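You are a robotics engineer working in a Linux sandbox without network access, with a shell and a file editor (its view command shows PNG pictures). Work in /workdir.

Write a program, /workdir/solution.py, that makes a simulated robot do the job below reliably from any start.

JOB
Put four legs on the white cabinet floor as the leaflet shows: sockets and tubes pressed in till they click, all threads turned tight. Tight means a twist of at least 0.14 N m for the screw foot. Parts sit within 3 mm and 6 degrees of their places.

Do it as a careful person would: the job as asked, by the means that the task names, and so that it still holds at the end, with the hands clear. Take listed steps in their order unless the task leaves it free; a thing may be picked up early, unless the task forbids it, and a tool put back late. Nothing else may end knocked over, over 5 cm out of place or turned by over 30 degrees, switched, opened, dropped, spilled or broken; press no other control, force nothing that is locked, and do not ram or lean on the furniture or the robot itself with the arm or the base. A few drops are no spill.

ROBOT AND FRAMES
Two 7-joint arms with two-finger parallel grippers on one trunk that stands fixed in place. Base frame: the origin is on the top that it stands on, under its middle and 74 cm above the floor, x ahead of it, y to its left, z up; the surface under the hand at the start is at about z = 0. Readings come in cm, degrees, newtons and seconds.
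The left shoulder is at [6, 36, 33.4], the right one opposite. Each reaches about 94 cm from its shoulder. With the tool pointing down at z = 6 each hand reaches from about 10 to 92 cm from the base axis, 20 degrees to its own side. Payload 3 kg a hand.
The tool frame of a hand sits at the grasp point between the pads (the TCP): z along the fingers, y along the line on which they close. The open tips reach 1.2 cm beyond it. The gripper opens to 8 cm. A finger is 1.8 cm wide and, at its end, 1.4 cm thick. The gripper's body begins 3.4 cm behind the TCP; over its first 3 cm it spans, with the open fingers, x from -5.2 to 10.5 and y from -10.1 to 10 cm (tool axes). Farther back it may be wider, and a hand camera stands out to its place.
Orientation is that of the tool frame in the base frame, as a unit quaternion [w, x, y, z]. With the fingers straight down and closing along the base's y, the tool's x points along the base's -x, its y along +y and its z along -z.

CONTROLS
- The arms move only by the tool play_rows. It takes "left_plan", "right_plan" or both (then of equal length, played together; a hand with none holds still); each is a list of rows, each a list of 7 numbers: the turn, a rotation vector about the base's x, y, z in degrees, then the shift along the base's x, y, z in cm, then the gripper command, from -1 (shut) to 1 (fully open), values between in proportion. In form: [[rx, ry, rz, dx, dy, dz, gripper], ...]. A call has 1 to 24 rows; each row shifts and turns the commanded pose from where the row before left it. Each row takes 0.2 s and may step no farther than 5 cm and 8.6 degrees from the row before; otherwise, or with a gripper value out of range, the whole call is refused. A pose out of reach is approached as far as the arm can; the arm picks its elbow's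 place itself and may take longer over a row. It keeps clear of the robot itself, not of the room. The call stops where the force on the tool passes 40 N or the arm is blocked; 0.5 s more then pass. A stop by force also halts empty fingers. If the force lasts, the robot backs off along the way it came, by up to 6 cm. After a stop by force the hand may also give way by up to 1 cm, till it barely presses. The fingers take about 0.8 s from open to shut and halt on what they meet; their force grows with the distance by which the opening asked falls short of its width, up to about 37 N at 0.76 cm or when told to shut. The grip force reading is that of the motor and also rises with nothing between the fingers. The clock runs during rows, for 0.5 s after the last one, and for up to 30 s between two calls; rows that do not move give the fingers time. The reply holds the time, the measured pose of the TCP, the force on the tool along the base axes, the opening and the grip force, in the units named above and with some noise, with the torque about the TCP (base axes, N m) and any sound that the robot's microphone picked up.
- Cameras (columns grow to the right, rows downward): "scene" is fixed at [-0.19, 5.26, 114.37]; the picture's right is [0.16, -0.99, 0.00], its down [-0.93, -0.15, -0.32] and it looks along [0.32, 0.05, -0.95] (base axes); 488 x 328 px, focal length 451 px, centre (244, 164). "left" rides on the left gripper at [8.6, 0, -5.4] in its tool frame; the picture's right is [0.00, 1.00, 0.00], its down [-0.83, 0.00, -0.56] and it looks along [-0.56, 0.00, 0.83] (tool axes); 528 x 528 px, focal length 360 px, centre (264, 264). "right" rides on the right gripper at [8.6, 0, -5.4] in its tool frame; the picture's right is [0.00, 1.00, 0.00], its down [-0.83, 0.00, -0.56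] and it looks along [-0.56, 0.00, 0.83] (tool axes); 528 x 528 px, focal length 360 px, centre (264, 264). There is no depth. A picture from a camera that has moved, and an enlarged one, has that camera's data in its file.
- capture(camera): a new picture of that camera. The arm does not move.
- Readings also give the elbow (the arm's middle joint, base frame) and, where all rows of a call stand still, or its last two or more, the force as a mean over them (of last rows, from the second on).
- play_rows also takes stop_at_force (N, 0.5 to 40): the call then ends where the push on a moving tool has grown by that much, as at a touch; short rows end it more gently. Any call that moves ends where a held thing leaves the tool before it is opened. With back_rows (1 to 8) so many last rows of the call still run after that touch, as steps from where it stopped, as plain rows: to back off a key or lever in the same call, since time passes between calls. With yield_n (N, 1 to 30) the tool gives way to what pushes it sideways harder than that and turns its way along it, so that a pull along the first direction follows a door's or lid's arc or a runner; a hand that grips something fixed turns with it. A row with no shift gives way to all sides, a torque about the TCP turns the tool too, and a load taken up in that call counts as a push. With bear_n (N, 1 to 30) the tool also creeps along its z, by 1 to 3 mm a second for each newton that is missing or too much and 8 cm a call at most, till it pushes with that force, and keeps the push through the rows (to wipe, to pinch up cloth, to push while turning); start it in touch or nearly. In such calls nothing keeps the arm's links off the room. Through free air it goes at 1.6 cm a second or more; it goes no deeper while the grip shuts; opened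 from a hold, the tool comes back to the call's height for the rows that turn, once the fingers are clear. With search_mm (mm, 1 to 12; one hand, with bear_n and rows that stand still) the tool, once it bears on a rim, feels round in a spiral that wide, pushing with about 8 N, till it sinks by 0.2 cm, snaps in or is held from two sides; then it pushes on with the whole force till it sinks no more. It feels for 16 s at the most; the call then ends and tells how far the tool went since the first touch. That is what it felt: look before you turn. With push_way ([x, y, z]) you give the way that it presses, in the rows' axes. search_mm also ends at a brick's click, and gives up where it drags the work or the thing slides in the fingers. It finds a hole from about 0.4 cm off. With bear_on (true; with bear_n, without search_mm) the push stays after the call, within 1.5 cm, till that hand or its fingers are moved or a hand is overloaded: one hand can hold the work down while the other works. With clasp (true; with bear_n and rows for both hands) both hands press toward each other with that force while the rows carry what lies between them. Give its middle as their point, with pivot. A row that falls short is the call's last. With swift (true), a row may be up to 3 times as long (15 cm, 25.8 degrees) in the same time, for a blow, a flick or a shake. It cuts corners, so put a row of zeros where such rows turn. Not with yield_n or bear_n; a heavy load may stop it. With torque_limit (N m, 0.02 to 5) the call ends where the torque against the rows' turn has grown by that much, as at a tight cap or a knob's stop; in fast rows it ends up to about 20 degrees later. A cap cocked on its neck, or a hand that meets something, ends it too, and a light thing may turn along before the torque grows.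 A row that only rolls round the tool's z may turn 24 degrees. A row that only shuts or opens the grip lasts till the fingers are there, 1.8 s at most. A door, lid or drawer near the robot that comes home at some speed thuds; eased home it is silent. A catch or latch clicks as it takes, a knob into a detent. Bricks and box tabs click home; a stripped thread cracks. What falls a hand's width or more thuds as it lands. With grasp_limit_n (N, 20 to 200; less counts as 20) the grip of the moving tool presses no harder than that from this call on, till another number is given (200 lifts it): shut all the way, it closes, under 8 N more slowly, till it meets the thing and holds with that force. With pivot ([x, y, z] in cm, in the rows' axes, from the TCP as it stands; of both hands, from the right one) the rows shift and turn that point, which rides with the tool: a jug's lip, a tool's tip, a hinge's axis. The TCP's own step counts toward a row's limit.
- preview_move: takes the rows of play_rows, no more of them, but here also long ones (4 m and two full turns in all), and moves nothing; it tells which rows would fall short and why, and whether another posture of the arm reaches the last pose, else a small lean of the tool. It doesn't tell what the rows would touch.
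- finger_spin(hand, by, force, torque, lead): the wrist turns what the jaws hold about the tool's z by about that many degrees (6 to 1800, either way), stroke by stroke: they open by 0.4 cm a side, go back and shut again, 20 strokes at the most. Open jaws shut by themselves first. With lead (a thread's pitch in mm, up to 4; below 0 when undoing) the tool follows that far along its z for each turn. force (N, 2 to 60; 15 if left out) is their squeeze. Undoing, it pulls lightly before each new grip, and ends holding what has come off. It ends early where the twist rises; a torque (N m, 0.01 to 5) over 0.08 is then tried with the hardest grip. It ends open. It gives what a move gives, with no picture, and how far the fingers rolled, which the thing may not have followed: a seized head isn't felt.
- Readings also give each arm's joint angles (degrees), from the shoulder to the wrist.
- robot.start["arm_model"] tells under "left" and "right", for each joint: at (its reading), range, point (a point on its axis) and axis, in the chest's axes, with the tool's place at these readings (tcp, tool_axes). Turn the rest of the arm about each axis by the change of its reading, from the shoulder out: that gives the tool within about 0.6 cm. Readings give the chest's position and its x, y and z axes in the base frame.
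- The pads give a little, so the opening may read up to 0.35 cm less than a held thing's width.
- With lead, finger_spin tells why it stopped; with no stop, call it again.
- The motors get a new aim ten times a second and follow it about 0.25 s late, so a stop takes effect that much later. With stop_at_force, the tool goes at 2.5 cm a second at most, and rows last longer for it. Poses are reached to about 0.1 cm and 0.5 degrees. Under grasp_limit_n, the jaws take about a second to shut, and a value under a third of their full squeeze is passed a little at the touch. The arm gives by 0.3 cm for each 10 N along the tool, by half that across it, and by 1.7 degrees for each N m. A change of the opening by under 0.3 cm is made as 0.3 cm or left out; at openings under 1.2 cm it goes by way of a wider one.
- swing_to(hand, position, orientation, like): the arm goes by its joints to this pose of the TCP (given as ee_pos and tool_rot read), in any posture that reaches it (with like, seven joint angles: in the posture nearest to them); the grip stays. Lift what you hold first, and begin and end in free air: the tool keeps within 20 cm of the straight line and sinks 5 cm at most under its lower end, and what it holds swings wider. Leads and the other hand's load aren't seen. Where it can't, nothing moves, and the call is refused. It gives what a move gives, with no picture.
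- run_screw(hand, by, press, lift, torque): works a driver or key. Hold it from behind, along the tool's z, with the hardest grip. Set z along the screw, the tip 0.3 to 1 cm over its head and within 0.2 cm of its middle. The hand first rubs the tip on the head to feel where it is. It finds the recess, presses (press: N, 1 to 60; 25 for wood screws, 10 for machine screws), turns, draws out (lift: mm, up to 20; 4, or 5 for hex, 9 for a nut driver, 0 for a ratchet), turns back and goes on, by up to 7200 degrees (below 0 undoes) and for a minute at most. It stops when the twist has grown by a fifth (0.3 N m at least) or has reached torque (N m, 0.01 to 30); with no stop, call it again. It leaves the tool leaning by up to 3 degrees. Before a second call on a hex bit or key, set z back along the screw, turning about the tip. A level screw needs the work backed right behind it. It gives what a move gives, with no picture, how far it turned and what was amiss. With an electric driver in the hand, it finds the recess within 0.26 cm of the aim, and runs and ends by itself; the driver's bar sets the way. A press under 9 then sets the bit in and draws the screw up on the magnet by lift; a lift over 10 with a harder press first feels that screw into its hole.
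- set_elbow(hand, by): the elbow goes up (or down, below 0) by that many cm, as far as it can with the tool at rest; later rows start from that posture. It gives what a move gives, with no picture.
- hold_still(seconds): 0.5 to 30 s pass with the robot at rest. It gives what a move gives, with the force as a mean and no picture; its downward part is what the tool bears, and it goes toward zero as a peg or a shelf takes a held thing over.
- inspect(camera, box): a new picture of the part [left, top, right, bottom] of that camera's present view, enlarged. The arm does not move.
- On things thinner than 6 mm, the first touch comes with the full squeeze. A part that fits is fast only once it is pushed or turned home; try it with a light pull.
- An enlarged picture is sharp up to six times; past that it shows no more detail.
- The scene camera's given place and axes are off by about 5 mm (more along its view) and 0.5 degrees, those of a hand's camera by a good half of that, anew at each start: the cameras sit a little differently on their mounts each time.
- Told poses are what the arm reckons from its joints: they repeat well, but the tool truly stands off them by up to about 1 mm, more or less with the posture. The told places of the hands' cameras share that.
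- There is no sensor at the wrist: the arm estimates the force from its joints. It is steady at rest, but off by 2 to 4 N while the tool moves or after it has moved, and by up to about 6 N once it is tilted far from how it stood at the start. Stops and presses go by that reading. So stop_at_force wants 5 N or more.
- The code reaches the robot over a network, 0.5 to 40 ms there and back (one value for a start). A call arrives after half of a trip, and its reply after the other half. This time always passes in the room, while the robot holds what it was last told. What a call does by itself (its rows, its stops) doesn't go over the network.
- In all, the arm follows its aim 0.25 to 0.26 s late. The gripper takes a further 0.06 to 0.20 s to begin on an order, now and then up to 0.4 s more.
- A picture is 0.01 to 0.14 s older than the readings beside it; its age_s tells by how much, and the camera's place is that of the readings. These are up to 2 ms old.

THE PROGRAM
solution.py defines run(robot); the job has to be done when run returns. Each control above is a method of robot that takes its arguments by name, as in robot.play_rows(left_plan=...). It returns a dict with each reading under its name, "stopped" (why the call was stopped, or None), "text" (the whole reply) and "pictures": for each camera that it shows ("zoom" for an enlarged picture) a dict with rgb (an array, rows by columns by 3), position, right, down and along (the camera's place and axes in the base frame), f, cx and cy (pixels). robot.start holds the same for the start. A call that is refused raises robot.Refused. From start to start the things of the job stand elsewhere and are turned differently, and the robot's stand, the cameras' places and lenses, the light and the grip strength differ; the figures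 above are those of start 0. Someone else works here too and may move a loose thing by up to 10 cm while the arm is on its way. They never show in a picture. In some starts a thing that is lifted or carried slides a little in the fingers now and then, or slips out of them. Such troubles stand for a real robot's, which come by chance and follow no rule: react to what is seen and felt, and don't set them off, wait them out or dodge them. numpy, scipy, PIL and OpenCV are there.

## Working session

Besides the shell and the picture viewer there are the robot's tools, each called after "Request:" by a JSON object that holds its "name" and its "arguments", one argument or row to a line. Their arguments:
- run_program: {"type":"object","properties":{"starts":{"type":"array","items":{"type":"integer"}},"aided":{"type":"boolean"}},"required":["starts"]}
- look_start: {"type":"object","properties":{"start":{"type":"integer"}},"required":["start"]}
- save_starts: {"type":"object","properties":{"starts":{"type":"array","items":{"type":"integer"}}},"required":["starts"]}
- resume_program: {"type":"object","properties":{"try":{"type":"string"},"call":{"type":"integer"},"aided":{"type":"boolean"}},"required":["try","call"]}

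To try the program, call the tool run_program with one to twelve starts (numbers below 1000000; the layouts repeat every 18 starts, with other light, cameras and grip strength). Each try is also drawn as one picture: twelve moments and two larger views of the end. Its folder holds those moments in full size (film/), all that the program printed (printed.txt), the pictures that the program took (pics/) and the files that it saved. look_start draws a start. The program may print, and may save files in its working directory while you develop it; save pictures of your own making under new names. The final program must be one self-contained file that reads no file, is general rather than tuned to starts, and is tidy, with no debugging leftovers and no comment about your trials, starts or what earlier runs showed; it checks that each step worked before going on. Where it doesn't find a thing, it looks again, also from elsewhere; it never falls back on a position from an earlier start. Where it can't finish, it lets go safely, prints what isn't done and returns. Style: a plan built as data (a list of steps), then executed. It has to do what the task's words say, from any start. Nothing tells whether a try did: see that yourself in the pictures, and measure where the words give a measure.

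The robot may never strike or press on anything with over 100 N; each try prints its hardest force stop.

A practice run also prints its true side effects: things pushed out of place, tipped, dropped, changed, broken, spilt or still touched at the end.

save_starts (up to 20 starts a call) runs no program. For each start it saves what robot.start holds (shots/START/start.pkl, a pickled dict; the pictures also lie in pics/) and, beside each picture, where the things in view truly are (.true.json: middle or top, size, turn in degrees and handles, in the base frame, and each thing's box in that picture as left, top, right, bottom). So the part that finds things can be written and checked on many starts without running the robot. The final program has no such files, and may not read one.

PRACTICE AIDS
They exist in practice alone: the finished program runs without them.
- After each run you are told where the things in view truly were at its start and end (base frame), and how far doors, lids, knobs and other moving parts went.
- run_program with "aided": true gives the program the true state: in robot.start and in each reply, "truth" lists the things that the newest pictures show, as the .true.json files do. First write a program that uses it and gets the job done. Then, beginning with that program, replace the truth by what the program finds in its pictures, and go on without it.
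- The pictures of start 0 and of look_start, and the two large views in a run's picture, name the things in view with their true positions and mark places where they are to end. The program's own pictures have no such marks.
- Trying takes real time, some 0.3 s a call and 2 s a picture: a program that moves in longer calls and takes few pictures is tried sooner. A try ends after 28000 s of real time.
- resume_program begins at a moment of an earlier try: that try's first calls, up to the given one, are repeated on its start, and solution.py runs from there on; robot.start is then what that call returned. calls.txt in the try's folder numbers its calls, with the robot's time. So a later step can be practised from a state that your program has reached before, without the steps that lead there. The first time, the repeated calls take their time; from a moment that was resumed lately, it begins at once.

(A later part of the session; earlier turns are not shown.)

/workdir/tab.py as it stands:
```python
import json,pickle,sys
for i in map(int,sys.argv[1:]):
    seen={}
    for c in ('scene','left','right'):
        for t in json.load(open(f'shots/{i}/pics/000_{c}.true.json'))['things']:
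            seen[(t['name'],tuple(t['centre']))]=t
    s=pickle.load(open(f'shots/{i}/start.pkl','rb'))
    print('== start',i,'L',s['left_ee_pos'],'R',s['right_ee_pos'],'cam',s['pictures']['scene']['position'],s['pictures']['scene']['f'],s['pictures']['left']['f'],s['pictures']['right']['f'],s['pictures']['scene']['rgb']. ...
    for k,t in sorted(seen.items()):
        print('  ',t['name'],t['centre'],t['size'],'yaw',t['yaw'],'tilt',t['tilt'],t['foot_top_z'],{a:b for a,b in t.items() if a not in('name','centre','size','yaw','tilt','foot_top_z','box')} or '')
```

```bash
cd /workdir && python tab.py $(seq 0 17) | cut -c1-170 | grep -v "holder\|bracket" | head -330
```

```text
== start 0 L [50.29, 44.53, 29.87] R [59.87, -1.11, 33.48] cam [ -0.19   5.26 114.37] 450.6 360.3 360.3 (328, 488, 3) [0.02, -0.01, 33.4]
   cabinet floor [33.7, 12.0, 2.4] [33.0, 26.4, 1.8] yaw -90.0 tilt 0 [1.5, 3.3] 
   leg kit board [35.5, 12.0, 1.8] [86.0, 33.0, 3.5] yaw -90.0 tilt 0 [0.0, 3.5] 
   leg leaflet [65.4, 14.8, 13.3] [42.0, 19.3, 26.5] yaw -90.0 tilt 0 [0.0, 26.5] 
   leg socket [21.6, -31.5, 2.8] [5.2, 8.2, 4.2] yaw -142.0 tilt 24 [-1.0, 6.5] 
   leg socket [28.0, -12.5, 3.8] [5.2, 8.2, 4.2] yaw -90.0 tilt 0 [1.8, 5.9] 
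   leg socket [28.0, 36.5, 3.8] [5.2, 8.2, 4.2] yaw -90.0 tilt 0 [1.8, 5.9] 
   leg socket [30.6, 54.7, 3.6] [5.2, 8.2, 4.2] yaw -80.0 tilt 0 [1.5, 5.7] 
   leg tube [35.3, -8.2, 3.2] [3.4, 3.4, 8.2] yaw 72.0 tilt 90 [1.5, 4.9] 
   leg tube [38.0, -30.7, 3.2] [3.4, 3.4, 8.2] yaw 117.0 tilt 90 [1.5, 4.9] 
   leg tube [39.7, 41.2, 3.2] [3.4, 3.4, 8.2] yaw -91.0 tilt 90 [1.5, 4.9] 
   leg tube [49.4, 52.1, 3.2] [3.4, 3.4, 8.2] yaw -163.0 tilt 90 [1.5, 4.9] 
   screw foot [46.7, 36.5, 3.8] [5.2, 5.2, 4.6] yaw -90.0 tilt 0 [1.5, 6.1] 
   screw foot [47.2, -27.0, 3.8] [5.2, 5.2, 4.6] yaw 122.0 tilt 0 [1.5, 6.1] 
   screw foot [49.9, -8.6, 3.8] [5.2, 5.2, 4.6] yaw 95.0 tilt 0 [1.5, 6.1] 
   screw foot [50.4, 44.5, 3.8] [5.2, 5.2, 4.6] yaw -137.0 tilt 0 [1.5, 6.1] 
== start 1 L [49.21, 45.71, 26.83] R [64.94, -4.18, 26.74] cam [  6.51   6.83 114.8 ] 358.5 360.3 360.3 (328, 488, 3) [-0.0, -0.01, 33.41]
   cabinet floor [33.7, 12.0, 2.4] [33.0, 26.4, 1.8] yaw -90.0 tilt 0 [1.5, 3.3] 
   leg kit board [35.5, 12.0, 1.8] [86.0, 33.0, 3.5] yaw -90.0 tilt 0 [0.0, 3.5] 
   leg leaflet [65.3, 18.6, 13.3] [42.0, 19.3, 26.5] yaw -88.0 tilt 0 [0.0, 26.5] 
   leg socket [19.6, -22.7, 2.8] [5.2, 8.2, 4.2] yaw 114.0 tilt 15 [-0.4, 6.1] 
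   leg socket [28.0, 36.5, 3.8] [5.2, 8.2, 4.2] yaw -90.0 tilt 0 [1.8, 5.9] 
   leg socket [28.0, 47.0, 3.8] [5.2, 8.2, 4.2] yaw -90.0 tilt 0 [1.8, 5.9] 
   leg socket [31.2, -18.3, 3.5] [5.2, 8.2, 4.2] yaw -115.0 tilt 25 [0.6, 6.5] 
   leg tube [38.0, 36.5, 5.6] [3.4, 3.4, 8.2] yaw -90.0 tilt 0 [1.5, 9.7] 
   leg tube [39.3, -17.3, 3.2] [3.4, 3.4, 8.2] yaw 75.0 tilt 90 [1.1, 5.3] 
   leg tube [39.9, -27.0, 3.2] [3.4, 3.4, 8.2] yaw 86.0 tilt 90 [1.4, 5.0] 
   leg tube [46.8, 53.1, 3.2] [3.4, 3.4, 8.2] yaw 73.0 tilt 90 [1.0, 5.5] 
   screw foot [46.1, -9.3, 3.8] [5.2, 5.2, 4.6] yaw -10.0 tilt 0 [1.5, 6.1] 
   screw foot [49.9, 37.1, 3.8] [5.2, 5.2, 4.6] yaw 11.0 tilt 0 [1.5, 6.1] 
   screw foot [50.8, 45.8, 3.8] [5.2, 5.2, 4.6] yaw 81.0 tilt 0 [1.5, 6.1] 
   screw foot [61.5, -25.4, 2.3] [5.2, 5.2, 4.6] yaw -67.0 tilt 180 [0.0, 4.6] 
== start 2 L [51.06, 22.43, 31.98] R [69.47, -36.02, 24.09] cam [  3.63  -3.15 117.07] 361.9 360.3 360.3 (328, 488, 3) [0.01, -0.01, 33.41]
   cabinet floor [28.7, 2.0, 2.4] [33.0, 26.4, 1.8] yaw -90.0 tilt 0 [1.5, 3.3] 
   leg kit board [30.5, 2.0, 1.8] [86.0, 33.0, 3.5] yaw -90.0 tilt 0 [0.0, 3.5] 
   leg leaflet [60.7, 0.2, 13.3] [42.0, 19.3, 26.5] yaw -92.0 tilt 0 [0.0, 26.5] 
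   leg socket [23.0, 26.5, 3.8] [5.2, 8.2, 4.2] yaw -90.0 tilt 0 [1.8, 5.9] 
   leg socket [24.9, -44.0, 2.0] [5.2, 8.2, 4.2] yaw -74.0 tilt 25 [-0.9, 5.0] 
   leg socket [25.6, 44.5, 3.6] [5.2, 8.2, 4.2] yaw -88.0 tilt 0 [1.5, 5.7] 
   leg socket [26.3, -30.7, 3.8] [5.2, 8.2, 4.2] yaw 33.0 tilt 5 [1.4, 6.3] 
   leg tube [2.1, -22.6, 1.7] [3.4, 3.4, 8.2] yaw -162.0 tilt 90 [-0.7, 4.2] 
   leg tube [16.7, 49.4, 1.7] [3.4, 3.4, 8.2] yaw 49.0 tilt 90 [-0.8, 4.1] 
   leg tube [34.9, 30.7, 3.2] [3.4, 3.4, 8.2] yaw -144.0 tilt 90 [1.5, 4.9] 
   leg tube [37.8, -30.7, 3.2] [3.4, 3.4, 8.2] yaw 157.0 tilt 90 [1.5, 4.9] 
   screw foot [41.7, -22.5, 3.8] [5.2, 5.2, 4.6] yaw -90.0 tilt 0 [1.5, 6.1] 
   screw foot [41.7, 26.5, 3.8] [5.2, 5.2, 4.6] yaw -90.0 tilt 0 [1.5, 6.1] 
   screw foot [46.0, 34.0, 3.8] [5.2, 5.2, 4.6] yaw -25.0 tilt 0 [1.5, 6.1] 
   screw foot [49.4, -40.1, 1.9] [5.2, 5.2, 4.6] yaw 55.0 tilt 64 [-2.4, 6.1] 
== start 3 L [48.91, 39.98, 35.05] R [58.02, 0.13, 35.14] cam [  4.15  -3.04 112.1 ] 379.7 360.3 360.3 (328, 488, 3) [0.0, -0.0, 33.4]
   cabinet floor [33.7, 12.0, 2.4] [33.0, 26.4, 1.8] yaw -90.0 tilt 0 [1.5, 3.3] 
   leg kit board [35.5, 12.0, 1.8] [86.0, 33.0, 3.5] yaw -90.0 tilt 0 [0.0, 3.5] 
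   leg leaflet [65.6, 9.7, 13.3] [42.0, 19.3, 26.5] yaw -93.0 tilt 0 [0.0, 26.5] 
   leg socket [17.0, -16.6, 2.0] [5.2, 8.2, 4.2] yaw -179.0 tilt 25 [-0.9, 5.0] 
   leg socket [28.0, 36.5, 3.8] [5.2, 8.2, 4.2] yaw -90.0 tilt 0 [1.8, 5.9] 
   leg socket [28.0, 47.0, 3.8] [5.2, 8.2, 4.2] yaw -90.0 tilt 0 [1.8, 5.9] 
   leg socket [32.6, -20.8, 3.8] [5.2, 8.2, 4.2] yaw -128.0 tilt 7 [1.2, 6.4] 
   leg tube [38.0, -12.5, 5.6] [3.4, 3.4, 8.2] yaw -90.0 tilt 0 [1.5, 9.7] 
   leg tube [44.0, 53.3, 3.2] [3.4, 3.4, 8.2] yaw 171.0 tilt 91 [1.0, 5.4] 
   leg tube [44.8, -29.8, 3.2] [3.4, 3.4, 8.2] yaw 75.0 tilt 90 [0.9, 5.6] 
   leg tube [47.0, 40.4, 3.2] [3.4, 3.4, 8.2] yaw -85.0 tilt 90 [0.9, 5.5] 
   screw foot [30.3, -9.4, 3.8] [5.2, 5.2, 4.6] yaw 161.0 tilt 0 [1.5, 6.1] 
   screw foot [42.0, 33.6, 3.8] [5.2, 5.2, 4.6] yaw -141.0 tilt 0 [1.5, 6.1] 
   screw foot [42.5, -22.8, 3.8] [5.2, 5.2, 4.6] yaw -86.0 tilt 0 [1.5, 6.1] 
   screw foot [51.6, 52.8, 3.8] [5.2, 5.2, 4.6] yaw -140.0 tilt 0 [1.5, 6.1] 
== start 4 L [49.44, 45.44, 31.01] R [53.86, -6.08, 35.73] cam [ -4.64  -2.54 110.85] 442.2 360.3 360.3 (328, 488, 3) [0.0, 0.0, 33.39]
   cabinet floor [33.7, 12.0, 2.4] [33.0, 26.4, 1.8] yaw -90.0 tilt 0 [1.5, 3.3] 
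   leg kit board [35.5, 12.0, 1.8] [86.0, 33.0, 3.5] yaw -90.0 tilt 0 [0.0, 3.5] 
   leg leaflet [65.7, 10.2, 13.3] [42.0, 19.3, 26.5] yaw -89.0 tilt 0 [0.0, 26.5] 
   leg socket [17.6, -14.0, 2.8] [5.2, 8.2, 4.2] yaw 144.0 tilt 24 [-1.0, 6.5] 
   leg socket [23.6, -29.2, 3.5] [5.2, 8.2, 4.2] yaw 103.0 tilt 25 [0.6, 6.5] 
   leg socket [28.0, 36.5, 3.8] [5.2, 8.2, 4.2] yaw -90.0 tilt 0 [1.8, 5.9] 
   leg socket [29.6, 55.9, 2.8] [5.2, 8.2, 4.2] yaw -114.0 tilt 24 [-1.0, 6.5] 
   leg tube [33.9, -10.2, 5.6] [3.4, 3.4, 8.2] yaw 151.0 tilt 0 [1.5, 9.7] 
   leg tube [38.0, -23.0, 5.6] [3.4, 3.4, 8.2] yaw -90.0 tilt 0 [1.5, 9.7] 
   leg tube [38.9, 53.1, 3.2] [3.4, 3.4, 8.2] yaw -117.0 tilt 90 [0.8, 5.7] 
   leg tube [49.1, 40.2, 3.2] [3.4, 3.4, 8.2] yaw -124.0 tilt 90 [1.1, 5.3] 
   screw foot [41.6, -16.2, 3.8] [5.2, 5.2, 4.6] yaw 140.0 tilt 0 [1.5, 6.1] 
   screw foot [46.1, 33.2, 3.8] [5.2, 5.2, 4.6] yaw -98.0 tilt 0 [1.5, 6.1] 
   screw foot [49.4, 53.6, 3.8] [5.2, 5.2, 4.6] yaw -40.0 tilt 0 [1.5, 6.1] 
   screw foot [49.7, -20.6, 3.8] [5.2, 5.2, 4.6] yaw 88.0 tilt 0 [1.5, 6.1] 
== start 5 L [49.95, 25.13, 26.17] R [55.96, -25.26, 26.41] cam [ 2.6000e-01 -7.0000e-02  1.1076e+02] 393.8 360.3 360.3 (328, 488, 3) [-0.01, 0.0, 33.39]
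   cabinet floor [33.7, 2.0, 2.4] [33.0, 26.4, 1.8] yaw -90.0 tilt 0 [1.5, 3.3] 
   leg kit board [35.5, 2.0, 1.8] [86.0, 33.0, 3.5] yaw -90.0 tilt 0 [0.0, 3.5] 
   leg leaflet [65.5, 2.1, 13.3] [42.0, 19.3, 26.5] yaw -93.0 tilt 0 [0.0, 26.5] 
   leg socket [18.4, -27.6, 2.8] [5.2, 8.2, 4.2] yaw -112.0 tilt 20 [-0.8, 6.4] 
   leg socket [28.0, 26.5, 3.8] [5.2, 8.2, 4.2] yaw -90.0 tilt 0 [1.8, 5.9] 
   leg socket [28.6, -40.3, 2.8] [5.2, 8.2, 4.2] yaw 39.0 tilt 18 [-0.6, 6.3] 
   leg socket [29.8, 44.9, 2.8] [5.2, 8.2, 4.2] yaw 6.0 tilt 14 [-0.3, 6.0] 
   leg tube [22.6, 43.2, 3.2] [3.4, 3.4, 8.2] yaw 30.0 tilt 90 [1.0, 5.4] 
   leg tube [38.0, -33.0, 5.6] [3.4, 3.4, 8.2] yaw -90.0 tilt 0 [1.5, 9.7] 
   leg tube [38.0, -22.5, 5.6] [3.4, 3.4, 8.2] yaw -90.0 tilt 0 [1.5, 9.7] 
   leg tube [38.5, 33.0, 3.2] [3.4, 3.4, 8.2] yaw 87.0 tilt 90 [0.9, 5.6] 
   screw foot [42.8, 25.6, 3.8] [5.2, 5.2, 4.6] yaw -162.0 tilt 0 [1.5, 6.1] 
   screw foot [44.5, 42.9, 3.8] [5.2, 5.2, 4.6] yaw -77.0 tilt 0 [1.5, 6.1] 
   screw foot [46.7, -22.5, 3.8] [5.2, 5.2, 4.6] yaw -90.0 tilt 0 [1.5, 6.1] 
   screw foot [49.6, -40.4, 3.8] [5.2, 5.2, 4.6] yaw -13.0 tilt 0 [1.5, 6.1] 
== start 6 L [50.66, 40.77, 28.38] R [55.67, -5.91, 29.58] cam [  2.73  -2.35 116.45] 450.6 360.3 360.3 (328, 488, 3) [0.01, 0.0, 33.41]
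   cabinet floor [33.7, 7.0, 2.4] [33.0, 26.4, 1.8] yaw -90.0 tilt 0 [1.5, 3.3] 
   leg kit board [35.5, 7.0, 1.8] [86.0, 33.0, 3.5] yaw -90.0 tilt 0 [0.0, 3.5] 
   leg leaflet [65.5, 2.2, 13.3] [42.0, 19.3, 26.5] yaw -89.0 tilt 0 [0.0, 26.5] 
   leg socket [27.5, -37.1, 2.8] [5.2, 8.2, 4.2] yaw 36.0 tilt 14 [-0.3, 6.0] 
   leg socket [27.6, -23.3, 3.5] [5.2, 8.2, 4.2] yaw 115.0 tilt 25 [0.6, 6.5] 
   leg socket [28.0, 31.5, 3.8] [5.2, 8.2, 4.2] yaw -90.0 tilt 0 [1.8, 5.9] 
   leg socket [28.0, 42.0, 3.8] [5.2, 8.2, 4.2] yaw -90.0 tilt 0 [1.8, 5.9] 
   leg tube [25.2, 48.8, 3.2] [3.4, 3.4, 8.2] yaw 95.0 tilt 90 [1.5, 4.9] 
   leg tube [38.0, -17.5, 5.6] [3.4, 3.4, 8.2] yaw -90.0 tilt 0 [1.5, 9.7] 
   leg tube [38.0, 31.5, 5.6] [3.4, 3.4, 8.2] yaw -90.0 tilt 0 [1.5, 9.7] 
   leg tube [43.8, -34.0, 3.2] [3.4, 3.4, 8.2] yaw -116.0 tilt 90 [1.5, 4.9] 
   screw foot [40.0, 58.4, 2.3] [5.2, 5.2, 4.6] yaw -56.0 tilt 180 [0.0, 4.6] 
   screw foot [43.7, -20.1, 3.8] [5.2, 5.2, 4.6] yaw 0.0 tilt 0 [1.5, 6.1] 
   screw foot [46.7, 31.5, 3.8] [5.2, 5.2, 4.6] yaw -90.0 tilt 0 [1.5, 6.1] 
   screw foot [50.8, -28.7, 3.8] [5.2, 5.2, 4.6] yaw 113.0 tilt 0 [1.5, 6.1] 
== start 7 L [65.31, 12.95, 33.45] R [46.69, -30.87, 29.94] cam [ -8.39 -74.64  80.03] 392.7 360.3 360.3 (328, 488, 3) [-0.01, 0.02, 33.41]
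   cabinet floor [33.7, -8.0, 2.4] [33.0, 26.4, 1.8] yaw -90.0 tilt 0 [1.5, 3.3] 
   leg kit board [35.5, -8.0, 1.8] [86.0, 33.0, 3.5] yaw -90.0 tilt 0 [0.0, 3.5] 
   leg leaflet [64.6, -10.1, 13.3] [42.0, 19.3, 26.5] yaw -92.0 tilt 0 [0.0, 26.5] 
   leg socket [19.4, -41.3, 3.6] [5.2, 8.2, 4.2] yaw 170.0 tilt 0 [1.5, 5.7] 
   leg socket [24.6, -50.6, 3.6] [5.2, 8.2, 4.2] yaw 87.0 tilt 0 [1.5, 5.7] 
   leg socket [28.0, 16.5, 3.8] [5.2, 8.2, 4.2] yaw -90.0 tilt 0 [1.8, 5.9] 
   leg socket [33.4, 34.4, 3.6] [5.2, 8.2, 4.2] yaw -105.0 tilt 0 [1.5, 5.7] 
   leg tube [26.3, -27.7, 3.2] [3.4, 3.4, 8.2] yaw -97.0 tilt 90 [1.5, 4.9] 
   leg tube [38.0, -43.0, 5.6] [3.4, 3.4, 8.2] yaw -90.0 tilt 0 [1.5, 9.7] 
   leg tube [38.0, 27.0, 5.6] [3.4, 3.4, 8.2] yaw -90.0 tilt 0 [1.5, 9.7] 
   leg tube [48.7, 22.8, 3.2] [3.4, 3.4, 8.2] yaw -89.0 tilt 90 [1.5, 5.0] 
   screw foot [42.4, -50.7, 3.8] [5.2, 5.2, 4.6] yaw 14.0 tilt 0 [1.5, 6.1] 
   screw foot [45.3, 13.4, 3.8] [5.2, 5.2, 4.6] yaw 11.0 tilt 0 [1.5, 6.1] 
   screw foot [49.5, 31.6, 3.8] [5.2, 5.2, 4.6] yaw 8.0 tilt 0 [1.5, 6.1] 
   screw foot [49.9, -32.9, 3.8] [5.2, 5.2, 4.6] yaw -112.0 tilt 0 [1.5, 6.1] 
== start 8 L [50.74, 20.33, 30.77] R [49.06, -24.51, 34.7] cam [  1.21 -69.83  77.26] 360.8 360.3 360.3 (328, 488, 3) [-0.02, 0.0, 33.4]
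   cabinet floor [33.7, 2.0, 2.4] [33.0, 26.4, 1.8] yaw -90.0 tilt 0 [1.5, 3.3] 
   leg kit board [35.5, 2.0, 1.8] [86.0, 33.0, 3.5] yaw -90.0 tilt 0 [0.0, 3.5] 
   leg leaflet [63.2, 4.9, 13.3] [42.0, 19.3, 26.5] yaw -90.0 tilt 0 [0.0, 26.5] 
   leg socket [18.6, -23.0, 2.8] [5.2, 8.2, 4.2] yaw 66.0 tilt 20 [-0.8, 6.4] 
   leg socket [27.4, -40.0, 2.9] [5.2, 8.2, 4.2] yaw -179.0 tilt 14 [-0.2, 5.9] 
   leg socket [28.0, 26.5, 3.8] [5.2, 8.2, 4.2] yaw -90.0 tilt 0 [1.8, 5.9] 
   leg socket [36.0, 47.2, 2.0] [5.2, 8.2, 4.2] yaw 95.0 tilt 25 [-0.9, 5.0] 
   leg tube [40.6, 30.9, 3.2] [3.4, 3.4, 8.2] yaw -81.0 tilt 90 [1.1, 5.3] 
   leg tube [41.7, -18.9, 3.2] [3.4, 3.4, 8.2] yaw -166.0 tilt 90 [1.1, 5.3] 
   leg tube [42.9, -37.7, 3.2] [3.4, 3.4, 8.2] yaw 9.0 tilt 91 [1.1, 5.4] 
   leg tube [46.4, 44.6, 3.2] [3.4, 3.4, 8.2] yaw 105.0 tilt 89 [1.0, 5.4] 
   screw foot [46.7, 37.0, 3.8] [5.2, 5.2, 4.6] yaw -90.0 tilt 0 [1.5, 6.1] 
   screw foot [47.2, 29.8, 3.8] [5.2, 5.2, 4.6] yaw -19.0 tilt 0 [1.5, 6.1] 
   screw foot [49.9, -29.6, 3.8] [5.2, 5.2, 4.6] yaw 95.0 tilt 0 [1.5, 6.1] 
   screw foot [51.6, -39.8, 3.8] [5.2, 5.2, 4.6] yaw 57.0 tilt 0 [1.5, 6.1] 
== start 9 L [59.43, 31.32, 34.88] R [51.72, -13.7, 30.36] cam [ -7.87   0.41 116.61] 434.2 360.3 360.3 (328, 488, 3) [0.01, 0.01, 33.4]
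   cabinet floor [33.7, 2.0, 2.4] [33.0, 26.4, 1.8] yaw -90.0 tilt 0 [1.5, 3.3] 
   leg kit board [35.5, 2.0, 1.8] [86.0, 33.0, 3.5] yaw -90.0 tilt 0 [0.0, 3.5] 
   leg leaflet [63.3, 6.8, 13.3] [42.0, 19.3, 26.5] yaw -90.0 tilt 0 [0.0, 26.5] 
   leg socket [20.3, -27.0, 2.9] [5.2, 8.2, 4.2] yaw 75.0 tilt 14 [-0.2, 6.0] 
   leg socket [26.2, -43.0, 2.0] [5.2, 8.2, 4.2] yaw -95.0 tilt 25 [-0.9, 5.0] 
   leg socket [28.0, 26.5, 3.8] [5.2, 8.2, 4.2] yaw -90.0 tilt 0 [1.8, 5.9] 
   leg socket [28.0, 37.0, 3.8] [5.2, 8.2, 4.2] yaw -90.0 tilt 0 [1.8, 5.9] 
   leg tube [34.6, 43.9, 3.2] [3.4, 3.4, 8.2] yaw -57.0 tilt 91 [1.1, 5.3] 
   leg tube [42.3, 33.3, 3.2] [3.4, 3.4, 8.2] yaw -13.0 tilt 90 [1.1, 5.3] 
   leg tube [42.7, -26.5, 3.2] [3.4, 3.4, 8.2] yaw -7.0 tilt 90 [0.8, 5.6] 
   leg tube [52.7, -47.2, 1.7] [3.4, 3.4, 8.2] yaw 147.0 tilt 90 [-0.6, 4.0] 
   screw foot [46.7, -22.5, 3.8] [5.2, 5.2, 4.6] yaw -90.0 tilt 0 [1.5, 6.1] 
   screw foot [46.7, 26.5, 3.8] [5.2, 5.2, 4.6] yaw -90.0 tilt 0 [1.5, 6.1] 
   screw foot [51.1, 37.0, 3.8] [5.2, 5.2, 4.6] yaw 22.0 tilt 0 [1.5, 6.1] 
== start 10 L [45.42, 24.66, 30.34] R [50.91, -18.44, 28.8] cam [-10.95   1.02 110.75] 420.4 360.3 360.3 (328, 488, 3) [0.0, 0.01, 33.4]
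   cabinet floor [33.7, 2.0, 2.4] [33.0, 26.4, 1.8] yaw -90.0 tilt 0 [1.5, 3.3] 
   leg kit board [35.5, 2.0, 1.8] [86.0, 33.0, 3.5] yaw -90.0 tilt 0 [0.0, 3.5] 
   leg leaflet [63.7, -0.4, 13.3] [42.0, 19.3, 26.5] yaw -90.0 tilt 0 [0.0, 26.5] 
   leg socket [19.0, -33.1, 2.8] [5.2, 8.2, 4.2] yaw -130.0 tilt 22 [-0.8, 6.4] 
   leg socket [26.2, -43.1, 2.0] [5.2, 8.2, 4.2] yaw 89.0 tilt 25 [-0.9, 5.0] 
   leg socket [28.0, 26.5, 3.8] [5.2, 8.2, 4.2] yaw -90.0 tilt 0 [1.8, 5.9] 
   leg socket [28.0, 37.0, 3.8] [5.2, 8.2, 4.2] yaw -90.0 tilt 0 [1.8, 5.9] 
   leg tube [26.5, 44.3, 3.2] [3.4, 3.4, 8.2] yaw 127.0 tilt 91 [1.0, 5.4] 
   leg tube [38.0, 26.5, 5.6] [3.4, 3.4, 8.2] yaw -90.0 tilt 0 [1.5, 9.7] 
   leg tube [44.4, -27.1, 3.2] [3.4, 3.4, 8.2] yaw -122.0 tilt 90 [1.1, 5.3] 
   leg tube [48.5, -40.3, 3.2] [3.4, 3.4, 8.2] yaw 80.0 tilt 90 [1.1, 5.3] 
   screw foot [39.5, -39.5, 3.8] [5.2, 5.2, 4.6] yaw 165.0 tilt 0 [1.5, 6.1] 
   screw foot [46.4, -19.2, 3.8] [5.2, 5.2, 4.6] yaw -1.0 tilt 0 [1.5, 6.1] 
   screw foot [46.8, 31.8, 3.8] [5.2, 5.2, 4.6] yaw 126.0 tilt 0 [1.5, 6.1] 
   screw foot [46.9, 40.9, 3.8] [5.2, 5.2, 4.6] yaw -148.0 tilt 0 [1.5, 6.1] 
== start 11 L [49.81, 24.97, 31.02] R [59.63, -11.84, 33.57] cam [  5.38   5.66 123.24] 396.2 360.3 360.3 (328, 488, 3) [-0.0, -0.0, 33.41]
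   cabinet floor [33.7, 2.0, 2.4] [33.0, 26.4, 1.8] yaw -90.0 tilt 0 [1.5, 3.3] 
   leg kit board [35.5, 2.0, 1.8] [86.0, 33.0, 3.5] yaw -90.0 tilt 0 [0.0, 3.5] 
   leg leaflet [65.1, 2.4, 13.3] [42.0, 19.3, 26.5] yaw -89.0 tilt 0 [0.0, 26.5] 
   leg socket [24.3, -35.5, 3.8] [5.2, 8.2, 4.2] yaw -143.0 tilt 4 [1.4, 6.2] 
   leg socket [28.0, 26.5, 3.8] [5.2, 8.2, 4.2] yaw -90.0 tilt 0 [1.8, 5.9] 
   leg socket [28.0, 37.0, 3.8] [5.2, 8.2, 4.2] yaw -90.0 tilt 0 [1.8, 5.9] 
   leg socket [36.0, -41.7, 2.8] [5.2, 8.2, 4.2] yaw 42.0 tilt 14 [-0.3, 6.0] 
   leg tube [19.6, -20.2, 3.2] [3.4, 3.4, 8.2] yaw 116.0 tilt 90 [1.5, 4.9] 
   leg tube [27.2, 45.3, 3.2] [3.4, 3.4, 8.2] yaw -170.0 tilt 90 [1.5, 4.9] 
   leg tube [38.0, 26.5, 5.6] [3.4, 3.4, 8.2] yaw -90.0 tilt 0 [1.5, 9.7] 
   leg tube [50.3, -48.2, 1.7] [3.4, 3.4, 8.2] yaw 107.0 tilt 90 [-0.5, 4.0] 
   screw foot [42.1, -30.8, 3.8] [5.2, 5.2, 4.6] yaw 93.0 tilt 0 [1.5, 6.1] 
   screw foot [47.8, 32.9, 3.8] [5.2, 5.2, 4.6] yaw -146.0 tilt 0 [1.5, 6.1] 
   screw foot [49.9, -26.9, 3.8] [5.2, 5.2, 4.6] yaw 22.0 tilt 0 [1.5, 6.1] 
== start 12 L [48.9, 45.97, 26.8] R [55.81, -4.23, 33.16] cam [  8.46  -5.25 114.74] 291.6 360.3 360.3 (328, 488, 3) [0.0, -0.01, 33.41]
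   cabinet floor [33.7, 12.0, 2.4] [33.0, 26.4, 1.8] yaw -90.0 tilt 0 [1.5, 3.3] 
   leg kit board [35.5, 12.0, 1.8] [86.0, 33.0, 3.5] yaw -90.0 tilt 0 [0.0, 3.5] 
   leg leaflet [65.3, 13.8, 13.3] [42.0, 19.3, 26.5] yaw -91.0 tilt 0 [0.0, 26.5] 
   leg socket [14.4, -19.8, 2.4] [5.2, 8.2, 4.2] yaw 152.0 tilt 104 [-0.6, 5.4] 
   leg socket [28.0, -12.5, 3.8] [5.2, 8.2, 4.2] yaw -90.0 tilt 0 [1.8, 5.9] 
   leg socket [28.0, 36.5, 3.8] [5.2, 8.2, 4.2] yaw -90.0 tilt 0 [1.8, 5.9] 
   leg socket [28.0, 47.0, 3.8] [5.2, 8.2, 4.2] yaw -90.0 tilt 0 [1.8, 5.9] 
   leg tube [38.0, 53.9, 3.2] [3.4, 3.4, 8.2] yaw -95.0 tilt 90 [1.2, 5.2] 
   leg tube [38.5, 40.6, 3.2] [3.4, 3.4, 8.2] yaw -89.0 tilt 90 [0.7, 5.6] 
   leg tube [40.0, -8.5, 3.2] [3.4, 3.4, 8.2] yaw -94.0 tilt 90 [1.1, 5.3] 
   leg tube [40.9, -29.4, 3.2] [3.4, 3.4, 8.2] yaw 75.0 tilt 90 [0.8, 5.7] 
   screw foot [46.1, 39.6, 3.8] [5.2, 5.2, 4.6] yaw 151.0 tilt 0 [1.5, 6.1] 
   screw foot [46.6, 54.1, 3.8] [5.2, 5.2, 4.6] yaw 179.0 tilt 0 [1.5, 6.1] 
   screw foot [46.7, -17.9, 3.8] [5.2, 5.2, 4.6] yaw 111.0 tilt 0 [1.5, 6.1] 
   screw foot [47.5, -29.3, 3.8] [5.2, 5.2, 4.6] yaw 120.0 tilt 0 [1.5, 6.1] 
== start 13 L [59.48, 27.72, 31.78] R [65.56, -17.63, 32.34] cam [ -29.88 -112.56  129.06] 450.6 360.3 360.3 (328, 488, 3) [0.0, 0.0, 33.4]
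   leg leaflet [64.7, -5.4, 13.3] [42.0, 19.3, 26.5] yaw -87.0 tilt 0 [0.0, 26.5] 
   leg socket [20.7, -35.2, 3.5] [5.2, 8.2, 4.2] yaw -174.0 tilt 25 [0.6, 6.5] 
   leg socket [28.0, 26.5, 3.8] [5.2, 8.2, 4.2] yaw -90.0 tilt 0 [1.8, 5.9] 
   leg socket [28.0, 37.0, 3.8] [5.2, 8.2, 4.2] yaw -90.0 tilt 0 [1.8, 5.9] 
   leg socket [36.4, -40.0, 2.8] [5.2, 8.2, 4.2] yaw -172.0 tilt 14 [-0.3, 6.0] 
   leg tube [38.0, -33.0, 5.6] [3.4, 3.4, 8.2] yaw -90.0 tilt 0 [1.5, 9.7] 
   leg tube [38.0, -22.5, 5.6] [3.4, 3.4, 8.2] yaw -90.0 tilt 0 [1.5, 9.7] 
   leg tube [46.5, 47.9, 2.4] [3.4, 3.4, 8.2] yaw -164.0 tilt 101 [-0.4, 5.2] 
   screw foot [30.7, 56.2, 2.3] [5.2, 5.2, 4.6] yaw 44.0 tilt 180 [0.0, 4.6] 
   screw foot [39.5, 33.6, 3.8] [5.2, 5.2, 4.6] yaw -53.0 tilt 0 [1.5, 6.1] 
   screw foot [46.7, -22.5, 3.8] [5.2, 5.2, 4.6] yaw -90.0 tilt 0 [1.5, 6.1] 
   screw foot [49.8, -34.3, 3.8] [5.2, 5.2, 4.6] yaw 42.0 tilt 0 [1.5, 6.1] 
== start 14 L [52.12, 42.36, 29.08] R [60.25, -2.54, 27.67] cam [-9.76  1.65 88.99] 227.0 360.3 360.3 (328, 488, 3) [0.01, 0.02, 33.39]
   cabinet floor [33.7, 12.0, 2.4] [33.0, 26.4, 1.8] yaw -90.0 tilt 0 [1.5, 3.3] 
   leg kit board [35.5, 12.0, 1.8] [86.0, 33.0, 3.5] yaw -90.0 tilt 0 [0.0, 3.5] 
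   leg leaflet [65.4, 12.9, 13.3] [42.0, 19.3, 26.5] yaw -93.0 tilt 0 [0.0, 26.5] 
   leg socket [19.5, -23.4, 3.6] [5.2, 8.2, 4.2] yaw -7.0 tilt 0 [1.5, 5.7] 
   leg socket [28.0, 36.5, 3.8] [5.2, 8.2, 4.2] yaw -90.0 tilt 0 [1.8, 5.9] 
   leg socket [35.0, -32.1, 2.8] [5.2, 8.2, 4.2] yaw -25.0 tilt 14 [-0.3, 6.0] 
   leg socket [40.5, 55.5, 2.8] [5.2, 8.2, 4.2] yaw 54.0 tilt 24 [-1.0, 6.5] 
   leg tube [27.9, 68.6, 1.7] [3.4, 3.4, 8.2] yaw 71.0 tilt 90 [-0.2, 3.6] 
   leg tube [38.0, -12.5, 5.6] [3.4, 3.4, 8.2] yaw -90.0 tilt 0 [1.5, 9.7] 
   leg tube [38.0, 36.5, 5.6] [3.4, 3.4, 8.2] yaw -90.0 tilt 0 [1.5, 9.7] 
   leg tube [51.2, -27.8, 3.2] [3.4, 3.4, 8.2] yaw -54.0 tilt 90 [1.5, 5.0] 
   screw foot [43.8, -33.6, 1.9] [5.2, 5.2, 4.6] yaw -179.0 tilt 64 [-1.9, 5.6] 
   screw foot [46.7, 36.5, 3.8] [5.2, 5.2, 4.6] yaw -90.0 tilt 0 [1.5, 6.1] 
   screw foot [47.6, -15.6, 3.8] [5.2, 5.2, 4.6] yaw 58.0 tilt 0 [1.5, 6.1] 
   screw foot [50.6, 51.4, 3.8] [5.2, 5.2, 4.6] yaw -4.0 tilt 0 [1.5, 6.1] 
== start 15 L [51.82, 45.63, 27.75] R [61.13, -2.02, 30.17] cam [  9.91  -5.06 116.15] 375.1 360.3 360.3 (328, 488, 3) [-0.0, 0.02, 33.4]
   cabinet floor [33.7, 12.0, 2.4] [33.0, 26.4, 1.8] yaw -90.0 tilt 0 [1.5, 3.3] 
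   leg kit board [35.5, 12.0, 1.8] [86.0, 33.0, 3.5] yaw -90.0 tilt 0 [0.0, 3.5] 
   leg leaflet [65.5, 14.3, 13.3] [42.0, 19.3, 26.5] yaw -88.0 tilt 0 [0.0, 26.5] 
   leg socket [21.2, -24.5, 3.5] [5.2, 8.2, 4.2] yaw -6.0 tilt 25 [0.6, 6.5] 
   leg socket [23.8, -13.0, 3.8] [5.2, 8.2, 4.2] yaw -2.0 tilt 0 [1.8, 5.9] 
   leg socket [28.0, 36.5, 3.8] [5.2, 8.2, 4.2] yaw -90.0 tilt 0 [1.8, 5.9] 
   leg socket [30.0, 55.2, 2.8] [5.2, 8.2, 4.2] yaw 166.0 tilt 14 [-0.3, 6.0] 
   leg tube [34.0, 69.3, 1.7] [3.4, 3.4, 8.2] yaw 121.0 tilt 90 [-0.6, 4.0] 
   leg tube [39.8, -18.1, 3.2] [3.4, 3.4, 8.2] yaw 58.0 tilt 90 [1.1, 5.3] 
   leg tube [43.8, 42.2, 3.2] [3.4, 3.4, 8.2] yaw 119.0 tilt 90 [1.5, 4.9] 
   leg tube [48.5, -28.3, 3.2] [3.4, 3.4, 8.2] yaw 137.0 tilt 90 [1.5, 4.9] 
   screw foot [39.3, -28.7, 3.8] [5.2, 5.2, 4.6] yaw 90.0 tilt 0 [1.5, 6.1] 
   screw foot [46.7, 36.5, 3.8] [5.2, 5.2, 4.6] yaw -90.0 tilt 0 [1.5, 6.1] 
   screw foot [47.2, -17.6, 3.8] [5.2, 5.2, 4.6] yaw -41.0 tilt 0 [1.5, 6.1] 
   screw foot [49.4, 54.3, 3.8] [5.2, 5.2, 4.6] yaw 173.0 tilt 0 [1.5, 6.1] 
== start 16 L [52.86, 39.62, 28.54] R [61.02, -2.77, 34.22] cam [ 11.05   5.33 111.01] 403.4 360.3 360.3 (328, 488, 3) [-0.01, 0.01, 33.38]
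   cabinet floor [33.7, 12.0, 2.4] [33.0, 26.4, 1.8] yaw -90.0 tilt 0 [1.5, 3.3] 
   leg kit board [35.5, 12.0, 1.8] [86.0, 33.0, 3.5] yaw -90.0 tilt 0 [0.0, 3.5] 
   leg leaflet [65.4, 10.5, 13.3] [42.0, 19.3, 26.5] yaw -91.0 tilt 0 [0.0, 26.5] 
   leg socket [18.0, -22.4, 2.8] [5.2, 8.2, 4.2] yaw 16.0 tilt 26 [-0.9, 6.6] 
   leg socket [28.0, 36.5, 3.8] [5.2, 8.2, 4.2] yaw -90.0 tilt 0 [1.8, 5.9] 
   leg socket [28.0, 47.0, 3.8] [5.2, 8.2, 4.2] yaw -90.0 tilt 0 [1.8, 5.9] 
   leg socket [30.8, -29.9, 2.9] [5.2, 8.2, 4.2] yaw -7.0 tilt 14 [-0.2, 5.9] 
   leg tube [38.0, -12.5, 5.6] [3.4, 3.4, 8.2] yaw -90.0 tilt 0 [1.5, 9.7] 
   leg tube [38.0, 36.5, 5.6] [3.4, 3.4, 8.2] yaw -90.0 tilt 0 [1.5, 9.7] 
   leg tube [39.2, -27.0, 3.2] [3.4, 3.4, 8.2] yaw 71.0 tilt 90 [1.5, 4.9] 
   leg tube [63.5, 40.2, 1.7] [3.4, 3.4, 8.2] yaw 8.0 tilt 90 [0.0, 3.5] 
   screw foot [45.2, 32.4, 3.8] [5.2, 5.2, 4.6] yaw -180.0 tilt 0 [1.5, 6.1] 
   screw foot [46.7, -12.5, 3.8] [5.2, 5.2, 4.6] yaw -90.0 tilt 0 [1.5, 6.1] 
   screw foot [48.1, -29.7, 3.8] [5.2, 5.2, 4.6] yaw 131.0 tilt 0 [1.5, 6.1] 
   screw foot [49.2, 51.4, 3.8] [5.2, 5.2, 4.6] yaw 174.0 tilt 0 [1.5, 6.1] 
== start 17 L [51.13, 43.32, 33.48] R [53.99, -8.96, 29.67] cam [ -4.91  -1.96 109.78] 332.2 360.3 360.3 (328, 488, 3) [-0.02, -0.01, 33.39]
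   cabinet floor [33.7, 12.0, 2.4] [33.0, 26.4, 1.8] yaw -90.0 tilt 0 [1.5, 3.3] 
   leg kit board [35.5, 12.0, 1.8] [86.0, 33.0, 3.5] yaw -90.0 tilt 0 [0.0, 3.5] 
   leg leaflet [64.5, 12.2, 13.3] [42.0, 19.3, 26.5] yaw -89.0 tilt 0 [0.0, 26.5] 
   leg socket [22.4, -25.7, 3.5] [5.2, 8.2, 4.2] yaw -158.0 tilt 25 [0.6, 6.5] 
   leg socket [24.5, -16.2, 3.5] [5.2, 8.2, 4.2] yaw 75.0 tilt 25 [0.6, 6.5] 
   leg socket [28.0, 36.5, 3.8] [5.2, 8.2, 4.2] yaw -90.0 tilt 0 [1.8, 5.9] 
   leg socket [28.0, 47.0, 3.8] [5.2, 8.2, 4.2] yaw -90.0 tilt 0 [1.8, 5.9] 
   leg tube [33.8, -8.2, 3.2] [3.4, 3.4, 8.2] yaw 167.0 tilt 90 [1.5, 4.9] 
   leg tube [38.0, -23.0, 5.6] [3.4, 3.4, 8.2] yaw -90.0 tilt 0 [1.5, 9.7] 
   leg tube [38.0, 36.5, 5.6] [3.4, 3.4, 8.2] yaw -90.0 tilt 0 [1.5, 9.7] 
   leg tube [46.6, 52.3, 3.2] [3.4, 3.4, 8.2] yaw -42.0 tilt 90 [1.5, 4.9] 
   screw foot [41.6, -30.5, 3.8] [5.2, 5.2, 4.6] yaw -37.0 tilt 0 [1.5, 6.1] 
   screw foot [45.7, -19.5, 3.8] [5.2, 5.2, 4.6] yaw 62.0 tilt 0 [1.5, 6.1] 
   screw foot [46.7, 36.5, 3.8] [5.2, 5.2, 4.6] yaw -90.0 tilt 0 [1.5, 6.1] 
   screw foot [62.2, 45.2, 2.3] [5.2, 5.2, 4.6] yaw 41.0 tilt 180 [0.0, 4.6] 
```

View /workdir/start0/pics/000_scene.png

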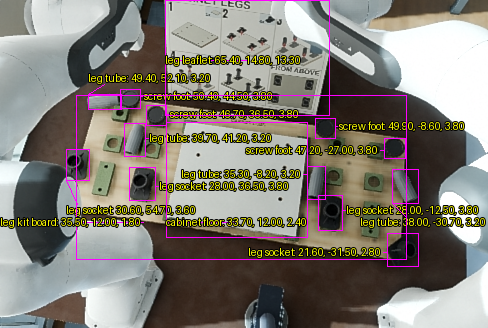

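```bash
cd /workdir && ls runs/006_start2/pics runs/004_start0/pics runs/007_start0/pics runs/009_start0/pics | grep png | tr '\n' ' '; cat mont.py; python mont.py pics/m1.png 3 1 $(ls runs/006_start2/pics/*_left.png | sed -n 2,4p) $(ls runs/006_start2/pics/*_right.png | sed -n 2,4p); cat solution.py | head -120
```

```text
000_left.png 000_right.png 000_scene.png 002_zoom.png 004_zoom.png 006_zoom.png 009_zoom.png 011_zoom.png 013_zoom.png 015_zoom.png 018_zoom.png 020_zoom.png 022_zoom.png 026_zoom.png 028_zoom.png 031_zoom.png 035_right.png 036_zoom.png 038_right.png 039_zoom.png 043_right.png 044_zoom.png 045_left.png 048_right.png 049_zoom.png 050_left.png 000_left.png 000_right.png 000_scene.png 002_left.png 004_right.png 007_left.png 009_left.png 012_left.png 024_right.png 025_left.png 026_scene.png 063_left.png 000_left.png 000_right.png 000_scene.png 009_right.png 012_right.png 014_right.png 015_zoom.png 019_zoom.png 021_zoom.png 023_zoom.png 028_right.png 031_right.png 049_scene.png 052_right.png 053_scene.png 060_right.png 066_right.png 069_right.png 073_right.png 075_right.png 079_right.png 082_right.png 083_scene.png 085_scene.png 088_scene.png 114_scene.png 115_right.png 118_right.png 119_scene.png import sys
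from PIL import Image, ImageDraw
def mont(files,out,cols=3,scale=1.0):
    ims=[Image.open(f).convert('RGB') for f in files]
    w=int(max(i.width for i in ims)*scale);h=int(max(i.height for i in ims)*scale)
    rows=(len(ims)+cols-1)//cols
    W=Image.new('RGB',(w*cols,h*rows))
    for j,im in enumerate(ims):
        im=im.resize((int(im.width*scale),int(im.height*scale)),Image.LANCZOS)
        ImageDraw.Draw(im).text((3,3),files[j].split('/')[-1],fill=(255,255,0))
        W.paste(im,((j%cols)*w,(j//cols)*h))
    W.save(out)
if __name__=='__main__':
    mont(sys.argv[4:],sys.argv[1],int(sys.argv[2]),float(sys.argv[3]))
import numpy as np, pickle, time, os, sys
from scipy.spatial.transform import Rotation as Rot
DOWN=np.array([[-1.,0,0],[0,1,0],[0,0,-1]])
def rv(v): return Rot.from_rotvec(np.radians(v)).as_matrix()
def down(yaw=0,pitch=0): return rv([0,0,yaw])@rv([0,pitch,0])@DOWN
class Arm:
    def __init__(s,robot,side):
        s.robot=robot; s.side=side; s.read(robot.start); s.g=1.0
    def read(s,r):
        s.r=r
        s.p=np.array(r[s.side+'_ee_pos']); q=r[s.side+'_tool_rot']
        s.R=Rot.from_quat([q[1],q[2],q[3],q[0]]).as_matrix()
        s.F=np.array(r[s.side+'_ft_force']); s.T=np.array(r[s.side+'_wrist_torque']); s.w=r[s.side+'_opening']
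    def play(s,rows,**k):
        r=s.robot.play_rows(**{s.side+'_plan':[list(map(float,x)) for x in rows]},**k)
        s.read(r)
        if r['stopped']: print('stopped',r['stopped'])
        return r
    def go(s,p=None,R=None,g=None,step=4.5,ang=8,**k):
        p=s.p if p is None else np.array(p,float); R=s.R if R is None else R
        if g is not None: s.g=g
        d=p-s.p; w=np.degrees(Rot.from_matrix(R@s.R.T).as_rotvec())
        n=int(max(1,np.ceil(np.linalg.norm(d)/step),np.ceil(np.linalg.norm(w)/ang)))
        rows=[list(w/n)+list(d/n)+[s.g]]*n
        while rows:
            r=s.play(rows[:24],**k); rows=rows[24:]
            if r['stopped']: break
        return r
    def show(s,tag=''):
        print(tag,s.side,'p',s.p,'R',np.round(np.degrees(Rot.from_matrix(s.R@DOWN.T).as_rotvec()),2),'F',s.F,'T',s.T,'w',s.w,'gf',s.r[s.side+'_grasp_force'],'q',s.r[s.side+'_joint angles'],'t',s.r['time'])
    def cap(s): return s.robot.capture(camera=s.side)['pictures'][s.side]
    def zoom(s,P,rad):
        c=s.p+s.R@[8.6,0,-5.4]; v=s.R.T@(np.array(P)-c)
        z=v@[-.56,0,.83]; u=264+360.3*v[1]/z; w=264+360.3*(v@[-.83,0,-.56])/z; h=max(360.3*rad/z,44)
        u=np.clip(u,h,528-h); w=np.clip(w,h,528-h)
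        return s.robot.inspect(camera=s.side,box=[int(u-h),int(w-h),int(u+h),int(w+h)])['pictures']['zoom']
    def look(s,P,yaw,elev,dist):
        # camera axis points at P from the elevation
        R=down(yaw,elev-56)
        al=R@np.array([-.56,0,.83]); c=np.array(P)-dist*al
        return s.go(c-R@[8.6,0,-5.4],R)
def skew(a): return np.array([[0,-a[2],a[1]],[a[2],0,-a[0]],[-a[1],a[0],0]])
class Chain:
    def __init__(s,start,side):
        m=start['arm_model'][side]; c=np.array(start['chest position'])
        s.at=np.array(m['at']); s.lo,s.hi=np.array(m['range']).T
        s.pt=np.array(m['point'])+c; s.ax=np.array(m['axis']); s.ax/=np.linalg.norm(s.ax,axis=1)[:,None]
        s.tcp=np.array(m['tcp'])+c; s.R0=Rot.from_matrix(np.array(m['tool_axes']).T).as_matrix()
        s.K=np.array([skew(a) for a in s.ax]); s.K2=s.K@s.K
    def fk(s,q):
        q=np.radians(np.atleast_2d(q)-s.at); n=len(q)
        R=np.tile(np.eye(3),(n,1,1)); t=np.zeros((n,3)); P=np.empty((n,7,3)); A=np.empty((n,7,3))
        for j in range(7):
            P[:,j]=R@s.pt[j]+t; A[:,j]=R@s.ax[j]
            R=R@(np.eye(3)+np.sin(q[:,j,None,None])*s.K[j]+(1-np.cos(q[:,j,None,None]))*s.K2[j])
            t=P[:,j]-R@s.pt[j]
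        return R@s.tcp+t,R@s.R0,P,A
    def ik(s,p,R,q,it=40,margin=3):
        q=np.array(q,float)
        for i in range(it):
            pp,RR,P,A=s.fk(q)
            e=np.concatenate([(p-pp)/30,Rot.from_matrix(R@RR.transpose(0,2,1)).as_rotvec()],1)
            J=np.concatenate([np.cross(A,pp[:,None]-P)/30,A],2)
            e2=e/np.maximum(1,np.linalg.norm(e,axis=1)/0.5)[:,None]
            for k in range(2):
                dq=(J@np.linalg.solve(J.transpose(0,2,1)@J+1e-3*np.eye(6),e2[...,None]))[...,0]
                blocked=((q<=s.lo+margin)&(dq<0))|((q>=s.hi-margin)&(dq>0))
                J=J*~blocked[...,None]
            q=np.clip(q+np.degrees(dq),s.lo+margin,s.hi-margin)
        return q,np.linalg.norm(e,axis=1)<2e-3
def quat(R):
    x,y,z,w=Rot.from_matrix(R).as_quat(); return [float(w),float(x),float(y),float(z)]
def best_ik(ch,p,R,q0,n=200,w=0.3):
    rng=np.random.default_rng(0)
    seeds=np.vstack([q0,rng.uniform(ch.lo,ch.hi,(n,7))])
    q,ok=ch.ik(np.array(p,float),R,seeds)
    P=ch.fk(q)[2]
    ok&=(P[:,3,2]>25)
    if not ok.any(): return None
    mar=np.minimum(q-ch.lo,ch.hi-q)
    c=w*np.abs(q-q0).sum(1)/100+(1/(mar/10)).sum(1)+np.abs(q[:,2])/100-P[:,3,2]/30
    c[~ok]=1e9
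    return q[np.argmin(c)]
def swing(A,p,R,q=None):
    if not hasattr(A,'ch'): A.ch=Chain(A.robot.start,A.side)
    q0=np.array(A.r[A.side+'_joint angles'])
    if q is None: q=best_ik(A.ch,p,R,q0)
    if q is None: print('no ik',p); return None
    t=time.time()
    try:
        r=A.robot.swing_to(hand=A.side,position=list(map(float,p)),orientation=quat(R),like=list(map(float,q)))
    except A.robot.Refused as e:
        print('refused',p,np.round(q),e); return None
    A.read(r); print('swing',np.round(q,1),r['stopped'],'real',round(time.time()-t,1)); A.show()
    return r
def extra(r):
    return [l for l in r['text'].split('\n') if not l.startswith(('left_','right_','chest','time','left joints','right joints'))]
def exact(A,p,R=None,n=2):
    for i in range(n): A.go(p,R)
def probe(A,dz,n,tag='',fmax=38):
    for i in range(n):
        r=A.play([[0,0,0,0,0,-dz,A.g]])
        print(tag,np.round(A.p,2),'F',A.F,'T',A.T,'w',A.w,extra(r))
        if r['stopped'] or A.F[2]>fmax: break
def truth(robot,name):
    r=robot.capture(camera='scene')
    print([(t['centre'],t['yaw'],t['tilt'],t['foot_top_z']) for t in r.get('truth',[]) if name in t['name']])
def grip(A,g):
    A.g=g; r=A.play([[0,0,0,0,0,0,g]]); print('grip',A.w,A.r[A.side+'_grasp_force'],A.F,extra(r))
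def run(robot):
    L=Arm(robot,'left'); R=Arm(robot,'right')
    swing(L,[45,30,30],down(0))
    Rl=down(90,-56); al=Rl@np.array([-.56,0,.83])
    for i,yaw in enumerate((0,-90,90)):
        swing(L,[45,30,30],down(yaw)); L.show()
        for z in (32,45):
            c=np.array([45,30,z])-50*al
            if i==0 or True:
                swing(R,c-Rl@[8.6,0,-5.4],Rl)
            R.zoom([45,30,33 if z==32 else 44],11.5 if z==32 else 18)
```

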